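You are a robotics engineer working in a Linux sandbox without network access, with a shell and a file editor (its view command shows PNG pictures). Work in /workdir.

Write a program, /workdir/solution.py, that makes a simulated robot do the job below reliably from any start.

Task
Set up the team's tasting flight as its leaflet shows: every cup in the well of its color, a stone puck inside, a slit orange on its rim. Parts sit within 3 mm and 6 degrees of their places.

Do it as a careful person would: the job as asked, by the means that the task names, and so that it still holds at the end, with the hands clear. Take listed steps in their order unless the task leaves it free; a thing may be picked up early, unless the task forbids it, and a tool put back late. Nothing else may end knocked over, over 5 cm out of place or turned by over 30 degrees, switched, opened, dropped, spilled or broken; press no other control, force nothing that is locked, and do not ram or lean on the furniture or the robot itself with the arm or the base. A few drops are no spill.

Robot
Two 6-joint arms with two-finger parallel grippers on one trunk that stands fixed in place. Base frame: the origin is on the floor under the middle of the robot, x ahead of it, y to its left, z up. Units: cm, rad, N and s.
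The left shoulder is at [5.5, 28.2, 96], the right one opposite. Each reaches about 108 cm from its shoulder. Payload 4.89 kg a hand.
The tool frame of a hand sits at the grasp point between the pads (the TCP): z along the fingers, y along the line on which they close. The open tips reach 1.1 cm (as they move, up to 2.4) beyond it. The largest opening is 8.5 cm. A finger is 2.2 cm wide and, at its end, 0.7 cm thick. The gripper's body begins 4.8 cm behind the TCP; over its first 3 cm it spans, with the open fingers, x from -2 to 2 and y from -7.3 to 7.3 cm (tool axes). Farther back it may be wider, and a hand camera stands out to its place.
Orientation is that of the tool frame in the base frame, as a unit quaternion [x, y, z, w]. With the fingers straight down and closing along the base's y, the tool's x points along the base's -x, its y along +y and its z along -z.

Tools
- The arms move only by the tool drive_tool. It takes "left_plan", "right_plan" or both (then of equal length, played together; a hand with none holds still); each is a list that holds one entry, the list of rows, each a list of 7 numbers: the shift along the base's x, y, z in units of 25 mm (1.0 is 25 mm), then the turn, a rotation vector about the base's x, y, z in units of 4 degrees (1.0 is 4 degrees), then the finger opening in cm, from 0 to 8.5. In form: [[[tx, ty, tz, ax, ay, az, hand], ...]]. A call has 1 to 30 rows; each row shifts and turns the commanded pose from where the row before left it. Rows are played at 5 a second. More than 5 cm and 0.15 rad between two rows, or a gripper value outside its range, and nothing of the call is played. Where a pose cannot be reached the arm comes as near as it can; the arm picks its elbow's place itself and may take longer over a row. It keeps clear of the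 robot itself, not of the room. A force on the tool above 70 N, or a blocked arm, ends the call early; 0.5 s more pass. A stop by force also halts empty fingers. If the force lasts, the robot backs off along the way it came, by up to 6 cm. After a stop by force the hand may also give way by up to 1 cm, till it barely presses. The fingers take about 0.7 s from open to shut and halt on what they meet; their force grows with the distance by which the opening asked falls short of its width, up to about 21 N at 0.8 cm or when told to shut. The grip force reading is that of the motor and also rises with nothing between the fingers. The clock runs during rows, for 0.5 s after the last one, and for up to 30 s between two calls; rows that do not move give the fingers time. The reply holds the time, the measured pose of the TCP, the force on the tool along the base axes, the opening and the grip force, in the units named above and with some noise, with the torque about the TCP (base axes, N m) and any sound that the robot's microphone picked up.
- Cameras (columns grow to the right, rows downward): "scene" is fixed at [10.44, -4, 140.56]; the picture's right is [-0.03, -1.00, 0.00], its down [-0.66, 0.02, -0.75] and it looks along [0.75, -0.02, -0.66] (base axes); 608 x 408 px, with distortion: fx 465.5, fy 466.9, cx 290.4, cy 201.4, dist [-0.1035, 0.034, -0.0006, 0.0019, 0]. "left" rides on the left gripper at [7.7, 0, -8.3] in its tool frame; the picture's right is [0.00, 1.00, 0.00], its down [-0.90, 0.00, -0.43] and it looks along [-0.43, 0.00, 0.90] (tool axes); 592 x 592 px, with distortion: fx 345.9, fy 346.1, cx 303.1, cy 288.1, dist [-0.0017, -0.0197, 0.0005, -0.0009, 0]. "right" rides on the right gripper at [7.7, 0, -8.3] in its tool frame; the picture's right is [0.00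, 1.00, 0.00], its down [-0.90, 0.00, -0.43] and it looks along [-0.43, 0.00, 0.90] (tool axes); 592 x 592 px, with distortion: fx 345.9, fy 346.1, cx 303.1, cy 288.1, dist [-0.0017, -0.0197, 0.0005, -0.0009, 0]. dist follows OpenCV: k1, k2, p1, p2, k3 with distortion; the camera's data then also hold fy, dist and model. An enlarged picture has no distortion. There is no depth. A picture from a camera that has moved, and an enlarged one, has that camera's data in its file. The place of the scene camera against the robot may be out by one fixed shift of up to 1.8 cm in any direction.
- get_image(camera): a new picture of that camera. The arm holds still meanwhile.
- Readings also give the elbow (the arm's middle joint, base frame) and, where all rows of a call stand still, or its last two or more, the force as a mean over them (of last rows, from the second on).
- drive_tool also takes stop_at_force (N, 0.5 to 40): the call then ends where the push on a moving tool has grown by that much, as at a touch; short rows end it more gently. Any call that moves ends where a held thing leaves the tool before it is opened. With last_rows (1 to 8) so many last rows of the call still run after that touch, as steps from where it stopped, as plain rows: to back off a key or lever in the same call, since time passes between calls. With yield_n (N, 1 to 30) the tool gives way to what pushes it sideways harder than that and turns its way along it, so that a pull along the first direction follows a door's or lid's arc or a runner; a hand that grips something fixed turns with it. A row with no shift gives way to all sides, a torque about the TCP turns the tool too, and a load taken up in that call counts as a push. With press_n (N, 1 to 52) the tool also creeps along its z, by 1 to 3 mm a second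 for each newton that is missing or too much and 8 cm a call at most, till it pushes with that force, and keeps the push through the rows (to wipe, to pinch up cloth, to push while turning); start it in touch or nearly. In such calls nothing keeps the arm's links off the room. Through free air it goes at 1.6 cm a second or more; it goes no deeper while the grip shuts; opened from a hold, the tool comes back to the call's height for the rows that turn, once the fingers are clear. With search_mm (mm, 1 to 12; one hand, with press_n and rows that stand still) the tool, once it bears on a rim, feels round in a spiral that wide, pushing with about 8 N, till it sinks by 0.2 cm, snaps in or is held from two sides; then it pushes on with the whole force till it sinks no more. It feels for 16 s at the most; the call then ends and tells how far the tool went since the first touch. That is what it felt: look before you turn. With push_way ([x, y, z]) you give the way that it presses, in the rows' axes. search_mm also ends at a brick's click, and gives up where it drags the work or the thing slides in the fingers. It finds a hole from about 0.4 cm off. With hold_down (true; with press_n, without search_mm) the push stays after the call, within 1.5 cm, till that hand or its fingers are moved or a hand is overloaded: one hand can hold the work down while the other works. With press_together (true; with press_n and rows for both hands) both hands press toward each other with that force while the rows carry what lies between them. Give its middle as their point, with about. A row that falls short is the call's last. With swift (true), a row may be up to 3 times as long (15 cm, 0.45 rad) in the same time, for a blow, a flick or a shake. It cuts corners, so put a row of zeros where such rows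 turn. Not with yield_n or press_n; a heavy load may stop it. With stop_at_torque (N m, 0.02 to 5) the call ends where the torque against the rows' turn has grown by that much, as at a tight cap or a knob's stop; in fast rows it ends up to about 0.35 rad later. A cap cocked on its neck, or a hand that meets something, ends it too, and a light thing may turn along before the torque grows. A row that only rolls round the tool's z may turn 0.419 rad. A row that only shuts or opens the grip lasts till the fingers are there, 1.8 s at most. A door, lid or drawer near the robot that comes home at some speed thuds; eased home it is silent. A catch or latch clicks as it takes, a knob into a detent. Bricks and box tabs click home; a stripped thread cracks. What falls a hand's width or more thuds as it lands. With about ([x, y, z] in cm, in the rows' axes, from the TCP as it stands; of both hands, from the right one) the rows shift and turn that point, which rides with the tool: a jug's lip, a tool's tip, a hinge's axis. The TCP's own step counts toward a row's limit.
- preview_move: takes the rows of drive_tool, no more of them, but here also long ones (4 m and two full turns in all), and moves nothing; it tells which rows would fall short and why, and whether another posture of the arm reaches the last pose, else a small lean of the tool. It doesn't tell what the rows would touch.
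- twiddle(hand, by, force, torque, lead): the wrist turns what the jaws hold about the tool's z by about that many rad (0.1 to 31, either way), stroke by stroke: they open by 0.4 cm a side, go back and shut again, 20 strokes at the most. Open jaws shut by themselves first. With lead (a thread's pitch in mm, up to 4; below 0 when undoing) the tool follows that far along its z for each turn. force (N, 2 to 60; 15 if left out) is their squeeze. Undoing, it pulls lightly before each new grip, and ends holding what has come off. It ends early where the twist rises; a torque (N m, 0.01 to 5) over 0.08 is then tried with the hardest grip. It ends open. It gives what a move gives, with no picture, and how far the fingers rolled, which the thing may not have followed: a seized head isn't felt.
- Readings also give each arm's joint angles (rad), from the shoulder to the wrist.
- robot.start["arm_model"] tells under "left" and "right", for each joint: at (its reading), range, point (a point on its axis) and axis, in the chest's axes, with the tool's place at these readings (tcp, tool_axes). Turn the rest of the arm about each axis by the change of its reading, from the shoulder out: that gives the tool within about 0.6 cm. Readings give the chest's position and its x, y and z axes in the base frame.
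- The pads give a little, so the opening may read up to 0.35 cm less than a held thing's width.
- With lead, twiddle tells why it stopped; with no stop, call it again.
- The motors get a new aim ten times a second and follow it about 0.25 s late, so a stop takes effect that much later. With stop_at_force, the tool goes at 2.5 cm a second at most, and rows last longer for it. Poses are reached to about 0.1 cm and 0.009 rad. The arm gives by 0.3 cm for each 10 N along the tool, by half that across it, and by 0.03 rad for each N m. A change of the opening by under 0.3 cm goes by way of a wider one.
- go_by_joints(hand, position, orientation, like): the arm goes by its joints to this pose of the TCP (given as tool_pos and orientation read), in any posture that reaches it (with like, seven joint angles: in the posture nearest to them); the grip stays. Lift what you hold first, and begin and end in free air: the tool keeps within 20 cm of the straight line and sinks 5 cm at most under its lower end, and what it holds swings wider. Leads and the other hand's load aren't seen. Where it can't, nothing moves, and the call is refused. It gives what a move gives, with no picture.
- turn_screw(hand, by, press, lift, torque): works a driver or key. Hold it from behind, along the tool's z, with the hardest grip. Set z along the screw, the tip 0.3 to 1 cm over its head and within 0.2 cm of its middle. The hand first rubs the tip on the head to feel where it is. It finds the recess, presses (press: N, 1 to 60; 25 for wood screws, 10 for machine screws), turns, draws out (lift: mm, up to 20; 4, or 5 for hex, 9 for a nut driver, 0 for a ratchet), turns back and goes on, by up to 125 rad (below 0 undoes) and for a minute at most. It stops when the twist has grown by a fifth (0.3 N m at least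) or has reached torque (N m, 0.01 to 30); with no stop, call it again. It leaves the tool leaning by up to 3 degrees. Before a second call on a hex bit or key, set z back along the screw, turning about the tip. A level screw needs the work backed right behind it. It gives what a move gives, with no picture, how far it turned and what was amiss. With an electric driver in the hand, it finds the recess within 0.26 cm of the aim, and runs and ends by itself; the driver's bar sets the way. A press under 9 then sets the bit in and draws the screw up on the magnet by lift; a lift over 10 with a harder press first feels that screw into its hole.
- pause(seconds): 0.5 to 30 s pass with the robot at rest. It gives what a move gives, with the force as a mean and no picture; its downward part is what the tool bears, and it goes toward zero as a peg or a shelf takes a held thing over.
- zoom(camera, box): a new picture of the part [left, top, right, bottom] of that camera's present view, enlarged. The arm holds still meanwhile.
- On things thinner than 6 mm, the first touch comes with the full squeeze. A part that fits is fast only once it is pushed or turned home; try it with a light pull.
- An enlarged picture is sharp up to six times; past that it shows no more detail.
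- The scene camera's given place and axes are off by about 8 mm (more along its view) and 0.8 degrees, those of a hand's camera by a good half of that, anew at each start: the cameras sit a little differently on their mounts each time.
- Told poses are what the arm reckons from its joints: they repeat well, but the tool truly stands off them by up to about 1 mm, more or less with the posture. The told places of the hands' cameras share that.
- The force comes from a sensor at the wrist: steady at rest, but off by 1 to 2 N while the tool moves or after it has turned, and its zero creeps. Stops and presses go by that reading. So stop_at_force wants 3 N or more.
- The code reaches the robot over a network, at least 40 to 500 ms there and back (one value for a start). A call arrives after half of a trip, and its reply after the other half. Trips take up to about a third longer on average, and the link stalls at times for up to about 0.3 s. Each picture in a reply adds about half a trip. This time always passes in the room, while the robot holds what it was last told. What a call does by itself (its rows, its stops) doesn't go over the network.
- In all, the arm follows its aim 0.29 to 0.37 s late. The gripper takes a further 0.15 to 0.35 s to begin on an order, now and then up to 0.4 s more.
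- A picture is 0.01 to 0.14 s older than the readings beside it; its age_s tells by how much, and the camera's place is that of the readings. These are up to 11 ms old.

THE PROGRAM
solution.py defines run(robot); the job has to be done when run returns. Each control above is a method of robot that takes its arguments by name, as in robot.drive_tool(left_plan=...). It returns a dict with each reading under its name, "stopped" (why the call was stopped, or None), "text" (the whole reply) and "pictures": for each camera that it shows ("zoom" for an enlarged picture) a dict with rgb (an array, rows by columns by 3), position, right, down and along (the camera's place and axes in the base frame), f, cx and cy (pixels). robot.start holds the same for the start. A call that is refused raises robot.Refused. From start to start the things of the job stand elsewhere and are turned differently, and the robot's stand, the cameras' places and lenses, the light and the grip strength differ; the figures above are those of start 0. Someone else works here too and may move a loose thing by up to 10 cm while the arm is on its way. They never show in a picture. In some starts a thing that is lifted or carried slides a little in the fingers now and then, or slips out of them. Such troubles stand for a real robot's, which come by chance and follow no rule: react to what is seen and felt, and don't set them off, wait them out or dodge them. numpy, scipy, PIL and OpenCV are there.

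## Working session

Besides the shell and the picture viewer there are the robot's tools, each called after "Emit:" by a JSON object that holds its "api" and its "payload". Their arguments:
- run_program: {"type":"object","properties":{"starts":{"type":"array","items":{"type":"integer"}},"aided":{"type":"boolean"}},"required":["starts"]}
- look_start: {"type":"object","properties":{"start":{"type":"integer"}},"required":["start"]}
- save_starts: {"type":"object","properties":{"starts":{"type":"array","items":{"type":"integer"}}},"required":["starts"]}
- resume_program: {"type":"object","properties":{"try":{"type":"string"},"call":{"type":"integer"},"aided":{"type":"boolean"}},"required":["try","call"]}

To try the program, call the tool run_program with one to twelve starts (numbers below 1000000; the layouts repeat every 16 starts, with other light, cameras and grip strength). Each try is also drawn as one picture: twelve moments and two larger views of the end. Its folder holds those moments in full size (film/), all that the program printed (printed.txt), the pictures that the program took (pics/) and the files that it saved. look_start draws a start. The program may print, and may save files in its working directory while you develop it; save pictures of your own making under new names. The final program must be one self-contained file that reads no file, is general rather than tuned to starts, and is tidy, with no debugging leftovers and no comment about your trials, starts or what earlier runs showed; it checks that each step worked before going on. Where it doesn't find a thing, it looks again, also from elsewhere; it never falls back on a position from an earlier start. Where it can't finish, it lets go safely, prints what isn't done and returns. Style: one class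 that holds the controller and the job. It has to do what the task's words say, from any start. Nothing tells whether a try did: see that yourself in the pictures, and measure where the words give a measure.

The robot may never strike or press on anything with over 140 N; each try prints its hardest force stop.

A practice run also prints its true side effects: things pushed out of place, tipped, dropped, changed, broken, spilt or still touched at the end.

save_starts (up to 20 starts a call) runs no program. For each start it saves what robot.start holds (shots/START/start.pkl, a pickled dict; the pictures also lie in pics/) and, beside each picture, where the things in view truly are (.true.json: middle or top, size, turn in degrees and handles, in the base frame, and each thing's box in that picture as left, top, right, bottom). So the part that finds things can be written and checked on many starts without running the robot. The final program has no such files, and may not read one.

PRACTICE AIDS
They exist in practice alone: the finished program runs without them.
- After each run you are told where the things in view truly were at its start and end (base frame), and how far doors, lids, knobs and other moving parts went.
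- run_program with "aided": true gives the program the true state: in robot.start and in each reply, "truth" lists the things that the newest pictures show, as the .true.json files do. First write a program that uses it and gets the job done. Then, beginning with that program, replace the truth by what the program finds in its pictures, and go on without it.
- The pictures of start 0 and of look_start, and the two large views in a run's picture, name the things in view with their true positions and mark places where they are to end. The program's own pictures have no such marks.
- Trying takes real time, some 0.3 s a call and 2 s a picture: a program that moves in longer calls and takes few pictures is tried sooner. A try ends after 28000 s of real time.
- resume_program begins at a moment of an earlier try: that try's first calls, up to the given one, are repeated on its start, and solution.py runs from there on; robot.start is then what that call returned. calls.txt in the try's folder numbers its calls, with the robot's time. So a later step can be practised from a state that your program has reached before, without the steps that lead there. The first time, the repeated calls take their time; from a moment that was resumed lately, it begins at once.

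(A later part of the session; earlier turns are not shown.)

```bash
cd /workdir; cat dev/p3_job.py
```

```text
    # ------------------------------------------------------------------ surveying

    def tour(self, hand, stations):
        """The views of one hand's camera from stations (target, distance, yaw, lean)."""
        self.park(self.other(hand))
        self.opening[hand] = OPEN
        views = []
        for station in stations:
            pose = self.viewpoint(hand, *station)
            if pose is not None:
                self.travel(hand, pose)
                views.append(self.look(hand))
        return views

    def heading(self, hand, point):
        return bearing(point - self.links[hand].base)

    def nearer_hand(self, point):
        return min(HANDS, key=lambda hand: np.linalg.norm(point[:2] - self.links[hand].base[:2]))

    def survey(self):
        """Look the whole work place over, calibrate the cameras, and list all parts."""
        for hand in HANDS:
            self.park(hand)
        views = [self.look("scene")]
        score, board = self.spot_board(views[0])
        self.log("spot", float(score))
        if score < 2.7:
            score, board = max((self.spot_board(self.look(hand)) for hand in HANDS), key=lambda found: found[0])
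        if score > 2.7 or self.board is None:
            self.board = board
        for hand in HANDS:
            stations = [(self.on_board(x, 4), 42, self.board[2] + 90, -10) for x in (-15, 15)]
            if hand not in self.mount:
                heading = self.heading(hand, self.on_board(0))
                stations += [(self.on_board(0), 26, heading + roll, lean) for roll, lean in ((80, 0), (0, 15), (-80, 0))]
            found = self.tour(hand, stations)
            if hand not in self.mount:
                self.calibrate(found)
            views += found
        if "scene" not in self.mount:
            self.calibrate(views[:1])
        settled = [part for well in self.find_board(views) for part in self.inspect(well)]
        self.take_stock(views, settled)
        if any(sum(part.kind == kind for part in self.parts) < 5 for kind in STEPS):
            for hand, side in zip(HANDS, (-1, 1)):
                spots = [self.on_board(side * x, y) for x, y in ((0, -8), (28, -8), (28, 16), (0, 16))]
                views += self.tour(hand, [(spot, 36, self.heading(hand, spot), -15) for spot in spots])
            self.take_stock(views, settled)

    def close_up(self, well):
        """A view straight down into a well."""
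        seat = self.place_of("cup", well)
        hand = self.nearer_hand(seat)
        views = self.tour(hand, [(seat[:3], 21, self.heading(hand, seat[:3]), -18)])
        if not views:
            raise Trouble("a cup cannot be looked into")
        return views[0]

    def inspect(self, well):
        """Look into the cup that stands in this well. Returns the parts there."""
        seat, views = self.place_of("cup", well), [self.close_up(well)]
        cup = new_part("cup", self.sight(views[0], rim_outline, seat, [1, 1, 0, 0, 0], "cup"))
        cup.color = self.cup_color(views, cup.pose)
        if cup.color != list(HUES)[well]:
            return [cup]
        if np.linalg.norm(cup.pose - seat) < 0.42:
            cup.well = well
        parts = [cup]
        lies, pose = self.find_puck_in(views[0], cup)
        if lies:
            parts.append(new_part("puck", pose, well))
            parts[-1].centred = lies == "flat" and np.linalg.norm(pose[:2] - cup.pose[:2]) < 0.22
        place = self.place_on(cup, "orange")
        pose, share, _ = fit_outline(views, orange_outline, place, [0.6, 0.6, 0, 14, 0])
        self.log("inspect", well, cup.pose - seat, lies, pose - place, float(share))
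        if share > 0.7:
            right = np.linalg.norm(pose[:2] - place[:2]) < 0.22 and abs(pose[3] - place[3]) < 4.5
            parts.append(new_part("orange", pose, well if right else None))
        return parts

    def take_stock(self, views, settled):
        """List the parts that the views show beside those in the wells."""
        self.parts = list(settled)
        self.leaflet = self.find_leaflet(views) or self.leaflet
        self.rack = self.find_rack(views)
        for color in HUES:
            pose = None if any(part.color == color for part in settled) else self.find_cup(views, color)
            if pose is not None:
                self.parts.append(new_part("cup", pose, color=color))
        self.parts += [new_part("puck", pose) for pose in self.find_pucks(views)]
        lacking = 5 - sum(part.kind == "orange" for part in self.parts)
        if self.rack is not None and lacking:
            self.parts += [new_part("orange", pose) for pose in self.find_racked(views + self.rack_views())[:lacking]]

    def rack_views(self):
        """Close views along the rack, from the side of the arm that is nearest to it."""
        hand, along = self.nearer_hand(self.rack), upright(self.rack)[:, 1]
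        along = along * np.sign(along @ (self.rack[:3] - self.links[hand].base))
        return self.tour(hand, [(self.rack[:3] + shift * along, 24, bearing(along), 14) for shift in (-5, 5)])

    # ------------------------------------------------------------------ planning

    def placed(self, kind, well):
        return next((part for part in self.parts if part.kind == kind and part.well == well), None)

    def place_on(self, cup, kind):
        """The pose in which a puck or an orange is let go over this cup."""
        rim = cup.pose[:3] + [0, 0, CUP_HEIGHT]
        if kind == "puck":
            return np.array([*rim[:2], rim[2] + 0.2 - TIP_HEIGHT, 0, 0])
        yaw = self.board[2] + ORANGE_BEARING
        return np.array([*(rim + turn(2, yaw) @ [RIM_MIDDLE, 0, -SLIT_DEPTH]), yaw, 0])

    def place_of(self, kind, well):
        if kind == "cup":
            return np.array([*self.on_board((well - 2) * WELL_PITCH, 0, WELL_FLOOR), 0, 0])
        return self.place_on(self.placed("cup", well), kind)

    def hover(self, hand, kind, poses, grip):
        """The poses of the hand that would hold the part at carrying height over these poses."""
        poses = np.array(poses, float)
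        poses[..., 2] = self.ceiling() + KINDS[kind].slide
        return self.within_reach(hand, holding(poses, grip))

    def lookout(self, hand, kind, poses, grip):
        """The poses of the hand at carrying height from which its camera sees these poses past a held part."""
        hands = self.hover(hand, kind, poses, grip)
        axes, angle = tool_axes(hands), KINDS[kind].sight + 0.2 * max(grip[4], 0)
        eye, ray = hands[..., :3] + axes @ CAMERA, axes @ turn(1, -angle)[:, 2]
        target = poses[..., :3] + [0, 0, 1]
        hands[..., :3] += target - eye - ray * (target - eye)[..., 2:] / ray[..., 2:]
        return self.within_reach(hand, hands)

    def rack_shapes(self):
        return [] if self.rack is None else [prism(self.rack[:3], [3.5, 11.5, RACK_TOP], self.rack[3])]

    def effort(self, hand, part, poses, grip, opening):
        """How awkward it is for the hand to have the part at each of these poses (inf where it cannot be done),
        and the roll of its wrist there."""
        low, high = holding(poses, grip), self.hover(hand, part.kind, poses, grip)
        corner = low + UP * np.minimum(high[:, 2:3] - low[:, 2:3], STRAIGHT)
        way = np.vstack([low, (low + corner) / 2, corner, (corner + high) / 2, high,
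                         self.lookout(hand, part.kind, poses, grip)])
        apart = [(np.linalg.norm(one.pose[:2] - poses[0, :2]), shape_of(one)) for one in self.parts if one is not part]
        supports = self.fixtures()[:1] + [shape for distance, shape in apart if distance < 2.7]
        others = self.fixtures()[1:] + [shape for distance, shape in apart if 2.7 <= distance < 25]
        others += board_shapes(self.on_board, self.board[2])
        (supports if part.kind == "orange" else others).extend(self.rack_shapes())
        room = self.clearance(hand, way, hand_balls(opening), others, False).reshape(6, -1).min(0)
        rests = self.clearance(hand, low, hand_balls(width_of(part.kind)), supports, False) < 0 if opening else False
        arm = self.posture(hand, way)
        bend = arm.bend.reshape(6, -1).min(0)
        cost = 3 * np.clip(1.6 - room, 0, 2) ** 2 + 0.05 * np.maximum(32 - bend, 0) + 0.02 * abs(grip[4])
        return np.where((room < 0.25) | rests, np.inf, cost), arm.roll[:len(poses)]

    def plan(self, part, goal):
        """The least awkward way to take the part and to put it at the goal, or None."""
        kind, plans = KINDS[part.kind], []
        turns = np.outer(np.arange(0, 360, 180 if part.kind == "orange" else 10), [0, 0, 0, 1, 0])
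        for lean, hand in itertools.product(kind.leans, HANDS):
            if plans and min(plan.cost for plan in plans) < 0.04 * abs(lean):
                break
            grip = planned_grip(part.kind, lean)
            taking, roll = self.effort(hand, part, part.pose + turns, grip, kind.wide)
            if not np.isfinite(taking).any():
                continue
            putting, end_roll = self.effort(hand, part, goal + turns, grip, kind.loose)
            costs = (taking[:, None] + putting + 0.002 * np.abs(roll[:, None] - end_roll)
                     + 0.001 * (np.abs(roll[:, None]) + np.abs(end_roll)))
            first, last = np.unravel_index(costs.argmin(), costs.shape)
            if np.isfinite(costs[first, last]):
                plans.append(SimpleNamespace(part=part, hand=hand, grip=grip, cost=costs[first, last], well=None,
                                             start=part.pose + turns[first], goal=goal + turns[last]))
        return min(plans, key=lambda plan: plan.cost, default=None)

    def free_spots(self, part):
        """Poses on the table beside the board where the part would stand free."""
        shapes = [shape_of(one) for one in self.parts if one is not part] + self.fixtures()[1:]
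        shapes += board_shapes(self.on_board, self.board[2]) + self.rack_shapes()
        points = [self.on_board(x, y) for x, y in itertools.product(range(-24, 25, 6), (-10, 10, 14))]
        return [np.array([*point, self.board[2] + ORANGE_BEARING, 0]) for point in points
                if min(prism_distance(shape, point + [0, 0, 0.5]) for shape in shapes) > 5]

    def relay(self, part, goal):
        """A plan that brings the part to a spot from which it can be put at the goal, or None."""
        plans = []
        for spot in self.free_spots(part):
            first, stands = self.plan(part, spot), part.pose
            part.pose = spot
            second = first and self.plan(part, goal)
            part.pose = stands
            if second:
                first.cost += second.cost
                plans.append(first)
        return min(plans, key=lambda plan: plan.cost, default=None)

    def choose(self, kind, wells):
        """Share the loose parts out among the wells. Returns the plan to begin with, or None.

        Easy parts go first, but a cup that needs a leaning hand goes before the board fills up.
        """
        parts = [part for part in self.parts if part.kind == kind and part.well is None]
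        plans, costs = {}, np.full((len(parts), len(wells)), 1000.0)
        for (i, part), (j, well) in itertools.product(enumerate(parts), enumerate(wells)):
            if kind != "cup" or part.color == list(HUES)[well]:
                plans[i, j] = self.plan(part, self.place_of(kind, well))
                costs[i, j] = plans[i, j].cost if plans[i, j] else 100
        urgency = {pair: 0.12 * abs(plan.grip[4]) for pair, plan in plans.items() if plan and kind == "cup"}
        for i, j in sorted(zip(*linear_sum_assignment(costs)), key=lambda pair: costs[pair] - urgency.get(pair, 0)):
            if 6 < costs[i, j] < 1000:
                relay = self.relay(parts[i], self.place_of(kind, wells[j]))
                if relay and relay.cost + 2 < costs[i, j]:
                    return relay
            if plans.get((i, j)):
                plans[i, j].well = wells[j]
                return plans[i, j]
        return None

    # ------------------------------------------------------------------ handling

    @staticmethod
    def sight(view, outline, pose, spans, what):
        """The pose of a thing that should be within the spans of this one."""
        found, share, seen = fit_outline([view], outline, pose, spans)
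        if share < 0.6 or seen < 0.25 or np.linalg.norm(found[:2] - pose[:2]) > 1.4 * max(spans[:2]):
            raise Trouble(f"the {what} is not where it should be")
        return found

    def holds(self, plan):
        return -0.45 < self.state[plan.hand + "_finger_gap"] - width_of(plan.part.kind) < 0.3

    def check_hold(self, plan):
        if not self.holds(plan):
            raise Trouble(f"the {plan.part.kind} is not between the fingers")

    def take(self, plan):
        hand, part, kind = plan.hand, plan.part, KINDS[plan.part.kind]
        racked = part.kind == "orange" and abs(plan.start[2] - self.table - RACK_FLOOR) < 0.1
        outline = racked_outline if racked else kind.outline
        self.park(self.other(hand))
        self.opening[hand] = kind.wide
        self.travel(hand, self.lookout(hand, part.kind, plan.start, plan.grip))
        part.pose = self.sight(self.look(hand), outline, plan.start, [1, 1, 0, 8 * (part.kind == "orange"), 0], part.kind)
        above = self.hover(hand, part.kind, part.pose, plan.grip)
        self.glide(hand, [(above, 2.5)])
        if self.lower(hand, holding(part.pose, plan.grip)) > 0.25:
            raise Trouble(f"the hand met something over the {part.kind}")
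        self.sight(self.look(hand), outline, part.pose, [0.3, 0.3, 0, 0, 0], part.kind)
        self.load[hand] = plan
        self.set_fingers(hand, max(width_of(part.kind) - 1.2, 0))
        self.check_hold(plan)
        plan.grip = grip_of(self.pose(hand), part.pose) * [1, 0, 1, 0, 1]
        if self.lift(hand, above):
            raise Trouble(f"the {part.kind} did not come up")

    def follow_slide(self, plan, view):
        """Measure how far a held cup has slid in the fingers."""
        pose = self.pose(plan.hand)
        expected = carried(pose, plan.grip)
        slide = self.sight(view, cup_outline, expected - UP, [0.5, 0, 1.3, 0, 6], "held cup") - expected
        slide *= [np.hypot(*slide[:2]) > 0.22] * 2 + [slide[2] < -0.2, False, abs(slide[4]) > 3]
        if slide.any():
            self.log("SLIDE", slide)
        plan.grip = grip_of(pose, expected + slide) * [1, 0, 1, 0, 1]

    def hide_load(self, plan, view):
        hide(view, hull(plan.part.kind, carried(self.pose(plan.hand), plan.grip), 0.2))
        return view

    def approach(self, plan):
        """Carry the load over its place and look at both. Returns the pose that it is to get."""
        hand, kind, goal = plan.hand, plan.part.kind, plan.goal.copy()
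        self.travel(hand, self.lookout(hand, kind, goal, plan.grip))
        self.check_hold(plan)
        view = self.look(hand)
        if kind == "cup":
            self.follow_slide(plan, view)
        self.hide_load(plan, view)
        if plan.well is not None and kind == "cup":
            goal[:2] = self.sight(view, well_outline, [*goal[:2], self.table, 0, 0], [1, 1, 0, 0, 0], "well")[:2]
        elif plan.well is not None:
            cup = self.placed("cup", plan.well)
            cup.pose = self.sight(view, rim_outline, cup.pose, [0.5, 0.5, 0, 0, 0], "cup")
            goal[:3] = self.place_on(cup, kind)[:3]
        if self.glide(hand, [(self.hover(hand, kind, goal, plan.grip), 2.0)]):
            raise Trouble(f"the {kind} did not arrive")
        return goal

    def release(self, plan, goal):
        """Let the load go, and look at it from above."""
        hand, part = plan.hand, plan.part
        self.check_hold(plan)
        self.set_fingers(hand, KINDS[part.kind].loose)
        self.load[hand], part.pose, part.well = None, goal, plan.well
        self.lift(hand, self.hover(hand, part.kind, goal, plan.grip) + UP * 0.5)
        return self.look(hand)

    def set_down(self, plan):
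        part, kind = plan.part, KINDS[plan.part.kind]
        goal = self.approach(plan)
        if not -0.35 < self.lower(plan.hand, holding(goal, plan.grip), 0.8, 0.4) < 1.0:
            raise Trouble(f"the {part.kind} did not come down on the table")
        part.pose = self.sight(self.release(plan, goal), kind.outline, goal, [0.6, 0.6, 0, 0, 0], part.kind)

    def put_cup(self, plan):
        """Lower the cup into its well; where it meets the well's edge, go the way that the edge pushes it."""
        hand, goal = plan.hand, self.approach(plan)
        free, aim = np.array(self.stand(hand, 2)[hand + "_force"]), goal.copy()
        for _ in range(6):
            seated = self.unwound(hand, holding(aim, plan.grip))[0]
            left = self.lower(hand, seated, 1.3, 0.8, force=5.0)
            self.check_hold(plan)
            self.log("left", left)
            if left < 0.3:
                break
            self.play(hand, [seated + UP * (left - 0.25)], rest=2)
            push = self.state[hand + "_force"] - free
            self.play(hand, [seated + UP * (left + 0.4)], rest=1)
            self.log("push", push)
            if np.hypot(*push[:2]) > 1.5:
                aim[:2] += 0.1 * push[:2] / np.hypot(*push[:2])
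            self.follow_slide(plan, self.look(hand))
        else:
            raise Trouble("the cup did not go into its well")
        plan.part.pose = self.sight(self.release(plan, goal), cup_outline, goal, [0.25, 0.25, 0, 0, 0], "placed cup")

    def put_puck(self, plan):
        """The fingers do not fit into the cup beside a puck: they let it go at the rim."""
        hand, cup, goal = plan.hand, self.placed("cup", plan.well), self.approach(plan)
        if self.lower(hand, holding(goal, plan.grip), 0.4) > 0.4:
            raise Trouble("the puck met something over the cup")
        self.sight(self.hide_load(plan, self.look(hand)), rim_outline, cup.pose, [0.3, 0.3, 0, 0, 0], "cup")
        self.centre_puck(plan.part, self.release(plan, goal))

    def centre_puck(self, puck, view):
        """Bring a puck flat into the middle of its cup."""
        cup = self.placed("cup", puck.well)
        for _ in range(7):
            cup.pose = self.sight(view, rim_outline, cup.pose, [0.3, 0.3, 0, 0, 0], "cup")
            lies, puck.pose = self.find_puck_in(view, cup)
            middle = cup.pose[:3] + [0, 0, CUP_FLOOR]
            way = middle - puck.pose[:3]
            self.log("puck lies", lies, way)
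            puck.centred = lies == "flat" and np.linalg.norm(way) < 0.16
            if puck.centred:
                return
            if lies is None:
                raise Trouble("the puck is not in its cup")
            if lies == "edgewise":
                axis = turn(2, puck.pose[3])[:, 1]
                axis *= np.sign(axis @ way) or 1
                view = self.stroke(puck, middle - 0.95 * axis + [0, 0, 2 * PUCK_RADIUS], 2.05 * axis,
                                   puck.pose[3] + np.array([0, 180]))
            else:
                view = self.stroke(puck, middle - way / 2 + [0, 0, PUCK_HEIGHT], 1.1 * way, np.arange(0, 360, 10))
        raise Trouble("the puck does not come to the middle of its cup")

    def stroke(self, puck, spot, way, yaws):
        """Press the shut fingers on a spot of the puck, draw them along the way, and look at the outcome."""
        poses, options = np.array([[*spot, yaw, 0] for yaw in yaws], float), []
        for lean, hand in itertools.product(KINDS["puck"].leans, HANDS):
            costs, roll = self.effort(hand, puck, poses, touch_grip(lean), 0.0)
            here = self.pose(hand)
            costs += 0.01 * np.linalg.norm(here[:3] - spot) + 0.002 * np.abs(roll - self.posture(hand, here[None]).roll)
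            options.append((costs.min(), hand, lean, poses[costs.argmin()]))
        cost, hand, lean, pose = min(options, key=lambda option: option[0])
        if not np.isfinite(cost):
            raise Trouble("the fingers cannot get at a puck")
        grip = touch_grip(lean)
        touch = holding(pose, grip)
        self.park(self.other(hand))
        self.opening[hand] = 0.0
        self.travel(hand, self.hover(hand, "puck", pose, grip))
        self.stand(hand, 3)
        self.glide(hand, [(touch + UP * 3.6, 1.5)])
        left = self.lower(hand, touch, 0.6, 0.3)
        self.log("touch", left)
        if abs(left) < 1.8:
            self.glide(hand, [(touch + UP * left + [*way, 0, 0], 0.08)], press_n=3.0)
        self.glide(hand, [(self.pose(hand) + UP * 3.6, 0.8), (self.hover(hand, "puck", pose, grip), 1.5),
                          (self.lookout(hand, "puck", pose, grip), 2.5)])
        return self.look(hand)

    def put_orange(self, plan):
        """Feel along the orange for the spot where its slit takes the rim."""
        hand, orange, goal = plan.hand, plan.part, self.approach(plan)
        along = np.array([*turn(2, goal[3])[:, 0], 0, 0])
        for offset in (0, -0.1, 0.1, -0.2, 0.2, -0.3, 0.3, -0.42, 0.42):
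            seated = holding(goal + offset * along, plan.grip)
            if offset:
                self.glide(hand, [(self.pose(hand) + UP * 0.5, 0.5), (seated + UP * (left + 0.5), 0.5)])
            left = self.lower(hand, seated, SLIT_DEPTH + 0.4, 0.5)
            if 0.25 < left < 1.15:
                left = self.lower(hand, seated, left, 0.3, force=8.0)
            self.check_hold(plan)
            self.log("left", offset, left)
            if left < 1.15:
                break
        else:
            raise Trouble("the orange did not go onto the rim")
        orange.pose = self.sight(self.release(plan, goal), orange_outline, goal, [0.3, 0.3, 0, 6, 0], "placed orange")

    def fetch(self, plan):
        self.take(plan)
        if plan.well is None:
            self.set_down(plan)
        else:
            {"cup": self.put_cup, "puck": self.put_puck, "orange": self.put_orange}[plan.part.kind](plan)

    def rise(self, hand, height):
        pose = self.pose(hand)
        if pose[2] < height:
            self.glide(hand, [(pose + UP * min(3.6, height - pose[2]), 0.8),
                              (self.within_reach(hand, pose + UP * (height - pose[2])), 1.8)])

    def put_back(self, plan):
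        """Stand the load on the table, at the least awkward spot that takes it."""
        hand, part = plan.hand, plan.part
        spots = self.free_spots(part) + [part.pose] * bool(abs(part.pose[2] - self.table) < 0.1)
        poses = np.array([[*spot[:3], yaw, 0] for spot in spots for yaw in part.pose[3] + np.arange(0, 360, 30)])
        costs = np.concatenate([self.effort(hand, part, some, plan.grip, KINDS[part.kind].loose)[0]
                                for some in poses.reshape(len(spots), -1, 5)])
        costs += 0.02 * np.linalg.norm(poses[:, :2] - self.pose(hand)[:2], axis=1)
        for _ in range(4):
            plan.goal, plan.well = poses[costs.argmin()], None
            costs[np.linalg.norm(poses[:, :2] - plan.goal[:2], axis=1) < 5] = np.inf
            try:
                self.rise(hand, self.hover(hand, part.kind, plan.goal, plan.grip)[2])
                self.set_down(plan)
            except Trouble as trouble:
                print(trouble)
            if not self.load[hand] or not self.holds(plan):
                return
        self.lower(hand, self.pose(hand) - UP * 15)

    def let_go(self):
        """Get both hands empty and clear of the work."""
        for hand in HANDS:
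            if self.load[hand] and self.holds(self.load[hand]):
                self.put_back(self.load[hand])
            gap = self.stand(hand, 2)[hand + "_finger_gap"]
            if self.load[hand]:
                self.set_fingers(hand, min(max(gap, width_of(self.load[hand].part.kind)) + 1.2, OPEN))
            self.load[hand] = None
            self.rise(hand, self.ceiling() + 4.5)

    # ------------------------------------------------------------------ the job

    def wanting(self, kind):
        """The wells that lack a part of this kind and are ready for it."""
        return [well for well in range(5) if not self.placed(kind, well)
                and all(self.placed(earlier, well) for earlier in STEPS[:STEPS.index(kind)])]

    def undone(self):
        """What the flight still lacks, in words."""
        lacks = [f"the {kind} of the {color} well is not in its place"
                 for kind in STEPS for well, color in enumerate(HUES) if not self.placed(kind, well)]
        return lacks + [f"the puck of the {list(HUES)[puck.well]} well is not flat in the middle of its cup"
                        for puck in self.stray_pucks()]

    def stray_pucks(self):
        return [part for part in self.parts if part.kind == "puck" and part.well is not None and not part.centred]

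    def build(self):
        """Take the leaflet's steps in their order. Returns whether anything was done."""
        busy = False
        for kind in STEPS:
            while self.wanting(kind):
                plan = self.choose(kind, self.wanting(kind))
                if plan is None:
                    self.misses[kind] += 1
                    if self.misses[kind] > 2:
                        break
                    raise Trouble(f"no {kind} is found within reach")
                self.fetch(plan)
                busy = True
            for puck in self.stray_pucks() if kind == "puck" else ():
                cup, orange = self.placed("cup", puck.well), self.placed("orange", puck.well)
                plan = orange and self.relay(orange, orange.pose)
                if plan:
                    self.fetch(plan)
                if cup and (plan or not orange):
                    self.centre_puck(puck, self.close_up(cup.well))
                    busy = True
        return busy

    def work(self):
        """Survey and build in turns, till a survey finds nothing more to do."""
        checked = False
        for _ in range(14):
            try:
                self.survey()
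                checked = not self.build()
                if checked:
                    break
            except (Trouble, self.robot.Refused) as trouble:
                print(f"{trouble}; looking again")
                self.log("TROUBLE", trouble)
                self.let_go()
        for hand in HANDS:
            self.park(hand)
        lacks = self.undone() + ["the finished flight was not checked"] * (not checked)
        print("Not done: " + "; ".join(lacks) if lacks else "The tasting flight is set up.")
```

```bash
cd /workdir; cat dev/x_dev.py; cat dev/x_drop_body.py; cat dev/b_dropall.py; cat dev/mkres.py; cat dev/common.py; ls runs
```

```text
# ---- development tail: tracing
import pickle, sys, time, traceback
np.set_printoptions(precision=2, suppress=True, linewidth=220)
TRACE, DATA = [], dict(views={}, fits=[], truth={}, calls=[])
_fit = fit_outline
ZOOM = True


def fit_outline(views, outline, pose, spans):
    result = _fit(views, outline, pose, spans)
    caller = sys._getframe(1).f_code.co_name
    if caller not in ("calibrate", "confirm", "<genexpr>"):
        name = getattr(outline, "__name__", "?")
        DATA["fits"].append(([v.index for v in views], name, np.array(pose, float), spans, result))
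        d = result[0] - pose
        d[:3] = d[:3] @ turn(2, pose[3])
        TRACE.append(f"  fit {views[0].index} {name[:-8]} {result[0]} d{d} {result[1]:.2f}/{result[2]:.2f}")
    return result


class Traced(TastingFlight):
    count = 0
    last = None

    def call(self, control, **arguments):
        reply = super().call(control, **arguments)
        self.count += 1
        hands = [h for h in HANDS if h + "_plan" in arguments]
        DATA["calls"].append((self.count, control, {k: v for k, v in reply.items() if k not in ("pictures", "truth")}))
        if reply.get("stopped"):
            TRACE.append(f"  call {self.count} STOP {reply['stopped'].split(': ')[-1][:60]} " + " ".join(
                f"{self.pose(h)} F{np.array(reply[h + '_force'])} gap {reply[h + '_finger_gap']}" for h in hands))
        if control == "get_image" and reply.get("truth"):
            DATA["truth"][self.count] = reply["truth"]
        return reply

    def view(self, camera, picture):
        view = super().view(camera, picture)
        view.index = self.count
        DATA["views"][self.count] = dict(
            camera=camera, state={k: v for k, v in self.state.items() if k.split("_")[0] in HANDS},
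            picture={k: v for k, v in picture.items() if k != "rgb"})
        return view

    def log(self, *a):
        if a[0] not in ("leaflet",):
            TRACE.append("  " + " ".join(f"{x:.2f}" if isinstance(x, float) else str(x) for x in a))

    def take(self, plan):
        part = plan.part
        TRACE.append(f"take {part.kind} call {self.count} t{self.state['time_s']:.0f} {plan.hand} lean {-plan.grip[4]:.0f} "
                     f"cost {plan.cost:.1f} {plan.start} -> {plan.goal}")
        DATA.setdefault("snap", {})[self.count] = self.snapshot()
        return super().take(plan)

    def snapshot(self):
        return pickle.dumps({k: getattr(self, k) for k in ("mount", "board", "rack", "leaflet", "parts")})

    def zoom_leaflet(self):
        for hand in HANDS:
            self.park(hand)
        scene = self.look("scene")
        axes = turn(2, self.board[2] + self.leaflet[2]) @ turn(0, -LEAFLET_LEAN)
        corners = self.on_board(*self.leaflet[:2]) + np.array([[x, 0, z] for x in (5, 22) for z in (1, 11)]) @ axes.T
        px = project(scene, corners)
        box = [int(v) for v in (*np.maximum(px.min(0), 0), *np.minimum(px.max(0), [607, 407]))]
        try:
            zoom = self.call("zoom", camera="scene", box=box)["pictures"]["zoom"]
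            DATA["views"][self.count] = dict(camera="zoom", picture={k: v for k, v in zoom.items() if k != "rgb"})
            DATA["leaflet_zoom"] = (zoom, corners)
        except Exception as e:
            TRACE.append(f"zoom failed {e}")

    def set_fingers(self, hand, opening):
        super().set_fingers(hand, opening)
        TRACE.append(f"  fingers {opening:.1f}: gap {self.state[hand + '_finger_gap']} grip {self.state[hand + '_grasp_force']} "
                     f"F{np.array(self.state[hand + '_force'])}")

    def survey(self):
        first = self.board is None
        DATA.setdefault("snap", {})[self.count] = self.snapshot()
        TRACE.append(f"survey call {self.count} t{self.state['time_s']:.0f}")
        super().survey()
        if first and ZOOM:
            self.zoom_leaflet()
        TRACE.append(f"survey done call {self.count} board {self.board} " + " ".join(p.kind[0] + str("" if p.well is None else p.well) for p in self.parts))


def run(robot):
    flight = Traced(robot)
    try:
        flight.work()
    except Exception:
        print(traceback.format_exc()[-400:]); TRACE.append(traceback.format_exc())
    print("calls", flight.count, "time", flight.state["time_s"])
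    open("trace.txt", "w").write("\n".join(TRACE) + "\n")
    DATA.update(mount=flight.mount, board=flight.board, start=robot.start)
    pickle.dump(DATA, open("data.pkl", "wb"))

class Dropper(Traced):
    """Lets things fall in mid-carry."""
    armed = None

    def call(self, control, **arguments):
        for hand in HANDS:
            rows = arguments.get(hand + "_plan", [[]])[0]
            if self.armed is not None and self.load[hand] and len(rows) > 3 and sys._getframe(2).f_code.co_name in self.armed[1] \
                    and "stop_at_force" not in arguments:
                first = int(self.armed[0] * (len(rows) - 3))
                for row in rows[first:first + 5]:
                    row[6] = width_of(self.load[hand].part.kind) + 0.45
                TRACE.append(f"DROP {self.load[hand].part.kind} call {self.count + 1} row {first}/{len(rows)}")
                self.armed = None
        return super().call(control, **arguments)

def run(robot):
    f = Dropper(robot)
    rng = np.random.default_rng(int(abs(robot.start["pictures"]["scene"]["f"]) * 1000))
    mode = MODES[int(rng.integers(len(MODES)))]
    try:
        f.survey()
        for kind in ("cup",) if mode == "cup" else ("cup", mode):
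            wells = list(range(5))
            while wells:
                plan = f.choose(kind, wells)
                if plan is None: break
                if plan.well is not None: wells.remove(plan.well)
                if kind == mode: f.armed = (rng.random(), ("travel",))
                try:
                    f.fetch(plan)
                except Trouble as t:
                    TRACE.append(f"TROUBLE {t}")
                    f.armed = None
                    f.let_go()
                    if kind == mode: f.parts.remove(plan.part)
                    else: wells.append(plan.well); f.survey()
        f.survey()
    except Exception:
        print(traceback.format_exc()[-400:]); TRACE.append(traceback.format_exc())
    print(mode)
    open("trace.txt", "w").write("\n".join(TRACE) + "\n")
    DATA.update(mount=f.mount, board=f.board, start=robot.start)
    pickle.dump(DATA, open("data.pkl", "wb"))
MODES = ("cup", "puck", "orange")
"""usage: mkres.py TRY CALL BODY : builds solution.py that resumes with the class state of that try"""
import sys,base64,subprocess,pickle
sys.path.insert(0,'/workdir/dev')
from common import *
name,call,body=sys.argv[1],int(sys.argv[2]),sys.argv[3]
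D=load_run(name); st={k:v for k,v in D['start'].items() if k not in('truth',)}
st['pictures']={c:{k:v for k,v in p.items() if k!='rgb'} for c,p in st['pictures'].items()}
state={}
for c,_,r in D['calls']:
    if c<=call: state.update(r)
snap=D.get('snap',{}); keys=[k for k in snap if k<=call]
snap=pickle.loads(snap[max(keys)]) if keys else dict(mount=D['mount'],board=D['board'])
blob=base64.b64encode(pickle.dumps(dict(start=st,state=state,snap=snap))).decode()
head=f'''
import base64
SAVED = pickle.loads(base64.b64decode("{blob}"))

def restore(cls, robot):
    flight = cls(SimpleNamespace(start=SAVED["start"]))
    flight.robot = robot
    flight.state.update(SAVED["state"]); flight.state.update(robot.start)
    flight.__dict__.update(SAVED["snap"])
    flight.aim = {{hand: flight.reading(hand) for hand in HANDS}}
    flight.opening = {{hand: min(round(flight.state[hand + "_finger_gap"], 1), OPEN) for hand in HANDS}}
    return flight

def finish(flight):
    open("trace.txt", "w").write("\\n".join(TRACE) + "\\n")
    DATA.update(mount=flight.mount, board=flight.board, start=SAVED["start"])
    pickle.dump(DATA, open("data.pkl", "wb"))
'''
base=open('/workdir/dev/x_dev.py').read().split('def run(robot)')[0]
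open('/workdir/dev/x_res.py','w').write(base+head+open(f'/workdir/dev/{body}.py').read())
subprocess.run(['/workdir/dev/mk.sh','x_res'])
import sys,pickle,glob,numpy as np,cv2,os
sys.path.insert(0,'/workdir/dev')
src=''.join(open(f).read() for f in sorted(glob.glob('/workdir/dev/p[0-9]_*.py')))
exec(compile(src,'flight','exec'))
np.set_printoptions(precision=2,suppress=True,linewidth=200)
class FakeRobot:
    class Refused(Exception): pass
    def __init__(s,start): s.start=start
def surveys(only=None):
    for p in sorted(glob.glob('/workdir/runs/008_start*/survey.pkl')):
        n=int(p.split('start')[-1].split('/')[0])
        if only and n not in only: continue
        yield n,pickle.load(open(p,'rb'))
def montage(ims,cols,path,scale=1):
    h=max(i.shape[0] for i in ims); w=max(i.shape[1] for i in ims); out=np.zeros((-(-len(ims)//cols)*h,cols*w,3),np.uint8)
    for k,i in enumerate(ims):
        if i.ndim==2: i=np.repeat(i[...,None],3,2)
        out[k//cols*h:k//cols*h+i.shape[0],k%cols*w:k%cols*w+i.shape[1]]=i
    if scale!=1: out=cv2.resize(out,None,fx=scale,fy=scale,interpolation=cv2.INTER_AREA if scale<1 else cv2.INTER_CUBIC)
    cv2.imwrite(path,out[...,::-1])
def reload_view(f,v):
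    if v.camera!='scene': f.state.update(v.state)
    pic=dict(rgb=v.rgb,position=v.told_position,right=v.told_axes[:,0],down=v.told_axes[:,1],along=v.told_axes[:,2],f=v.focal[0],fy=v.focal[1],cx=v.centre[0],cy=v.centre[1],dist=v.dist)
    w=f.view(v.camera,pic); w.state=getattr(v,'state',None); return w
def truth_of(d):
    T={}
    for t in d['truth']:
        for a in t or []: T[(a['name'],tuple(np.round(a['centre'],0)))]=a
    return list(T.values())
def draw(im,view,outline,pose,col=(0,255,255),k=1):
    pose=np.array(pose,float); L=outline((view.position-pose[:3])@upright(pose))
    for u in project(view,pose[:3]+L[:,:3]@upright(pose).T):
        if np.isfinite(u).all(): cv2.circle(im,tuple(np.round((u+.5)*k-.5).astype(int)),0 if k<3 else 1,col,-1)
def load_run(name):
    folder=f'/workdir/runs/{name}' if os.path.isdir(f'/workdir/runs/{name}') else sorted(glob.glob(f'/workdir/runs/{name}*'))[0]; D=pickle.load(open(folder+'/data.pkl','rb')); D['folder']=folder
    f=TastingFlight(FakeRobot(D['start'])); f.mount=D['mount']; f.board=D['board']; D['f']=f
    D['reply']={c:r for c,_,r in D['calls']}
    return D
def get_view(D,i):
    v=D['views'][i]; f=D['f']; f.state.update(v['state'])
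    files=sorted(glob.glob(D['folder']+'/pics/*.png')); files=[x for x in files if not os.path.basename(x).startswith('000_')]
    rgb=cv2.imread(files[sorted(D['views']).index(i)])[...,::-1]
    return f.view(v['camera'],dict(v['picture'],rgb=rgb))
def crop(view,point,size,out=300,outlines=()):
    u=project(view,np.array(point[:3],float)); s=view.focal[0]/np.linalg.norm(view.position-point[:3])*size; k=out/s
    M=np.array([[k,0,out/2-k*u[0]],[0,k,out/2-k*u[1]]]); im=cv2.warpAffine(view.rgb,M,(out,out),flags=cv2.INTER_CUBIC)
    for o,pose,*col in outlines:
        pose=np.array(pose,float); L=o((view.position-pose[:3])@upright(pose))
        for p in project(view,pose[:3]+L[:,:3]@upright(pose).T):
            if np.isfinite(p).all(): cv2.circle(im,tuple(np.round(M@[*p,1]).astype(int)),0,col[0] if col else (0,255,255),-1)
    return im

def runs(pat):
    for folder in sorted(glob.glob(f'/workdir/runs/{pat}')):
        if os.path.exists(folder+'/data.pkl'): yield os.path.basename(folder),load_run(os.path.basename(folder))
002_start10
003_start10
005_start0
006_start0
007_start0
008_start10
008_start11
008_start15
008_start18
008_start19
008_start21
008_start24
008_start4
009_start0
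010_start0
011_start10
011_start13
011_start15
011_start4
011_start5
011_start6
011_start7
011_start9
012_start1
012_start10
012_start15
012_start18
012_start21
012_start22
012_start27
012_start28
012_start3
012_start4
012_start7
012_start8
013_start0
013_start22
013_start7
014_start0
014_start22
015_start22
016_start22
017_start12
017_start14
017_start2
017_start47
018_start14
019_start2
020_start48
020_start49
020_start51
020_start52
020_start53
020_start54
020_start55
020_start56
020_start57
020_start58
020_start59
020_start63
021_start61
021_start64
021_start66
021_start68
021_start69
021_start70
021_start74
021_start75
021_start79
```

View /workdir/start0/pics/000_scene.png

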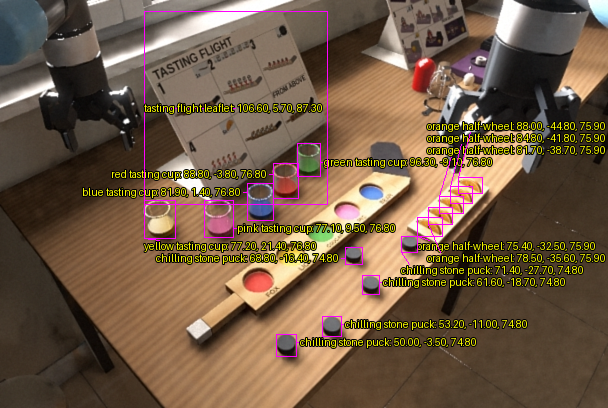

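```bash
cd /workdir; cat dev/t43.py; nproc; free -g; cat dev/t39.py; ls runs/020_start49 | head -20; ls shots | head -50
```

```text
from common import *
for name,D in runs(sys.argv[1]):
    f=D['f']; ids=[c for c in sorted(D['views']) if D['views'][c]['camera']!='zoom'][:11]
    T={t['name']:t for c in ids[::-1] for t in D['truth'].get(c,[])}
    acc={}
    for c in ids:
        v=get_view(D,c); h,s,val=hsv(v)
        for k,col in enumerate(HUES):
            for what,p in (('w',f.on_board((k-2)*8.4,0,.9)),('c',np.array(T[col+' tasting cup']['centre'])-[0,0,1.4])):
                px=project(v,p+circle(1.3,0,24)[:,:3])[None]; ok=sample(v.clear,px)>.99
                px=np.round(px[ok]).astype(int)
                acc.setdefault((col,what),[]).extend(wrap(h[px[:,1],px[:,0]]-HUES[col][0]))
    print(name[-7:],'  '.join(f"{col[0]} {np.median(acc[col,'w']):4.0f}{np.median(acc[col,'c']):4.0f}" for col in HUES))
2
               total        used        free      shared  buff/cache   available
Mem:               3           0           3           0           0           3
Swap:              0           0           0
from common import *
import re
rows=[]
for name,D in runs(sys.argv[1]):
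    f=D['f']; fits=D['fits']
    for a,b in zip(fits,fits[1:]):
        if a[1]=='rim_outline' and b[1]=='puck_outline' and a[0]==b[0] and b[4][1]>.7:
            c=a[0][0]; T=D['truth'][c]; rim,puck=a[4][0],b[4][0]
            tc=[t for t in T if 'cup' in t['name'] and np.linalg.norm(t['centre'][:2]-rim[:2])<1]; tp=[t for t in T if 'puck' in t['name'] and np.linalg.norm(t['centre'][:2]-rim[:2])<1.3]
            if not tc or not tp: continue
            err=(puck-rim)[:2]-(np.array(tp[0]['centre'])-tc[0]['centre'])[:2]
            d=rim[:3]+[0,0,3]-D['views'][c]['picture']['position']; u=d[:2]/np.linalg.norm(d[:2])
            rows.append((np.degrees(np.arctan2(np.hypot(*d[:2]),-d[2])),err@u,np.cross(u,err)))
R=np.array(rows)
for a0,a1 in ((0,8),(8,16),(16,24),(24,50)):
    m=(R[:,0]>=a0)&(R[:,0]<a1); print(a0,a1,m.sum(),R[m,1:].mean(0),R[m,1:].std(0))
calls.txt
data.pkl
film
film.png
pics
printed.txt
solution.py
trace.txt
0
1
10
11
12
13
14
15
16
17
18
19
2
20
21
22
23
24
25
26
27
28
29
3
30
31
4
5
6
7
8
9
```

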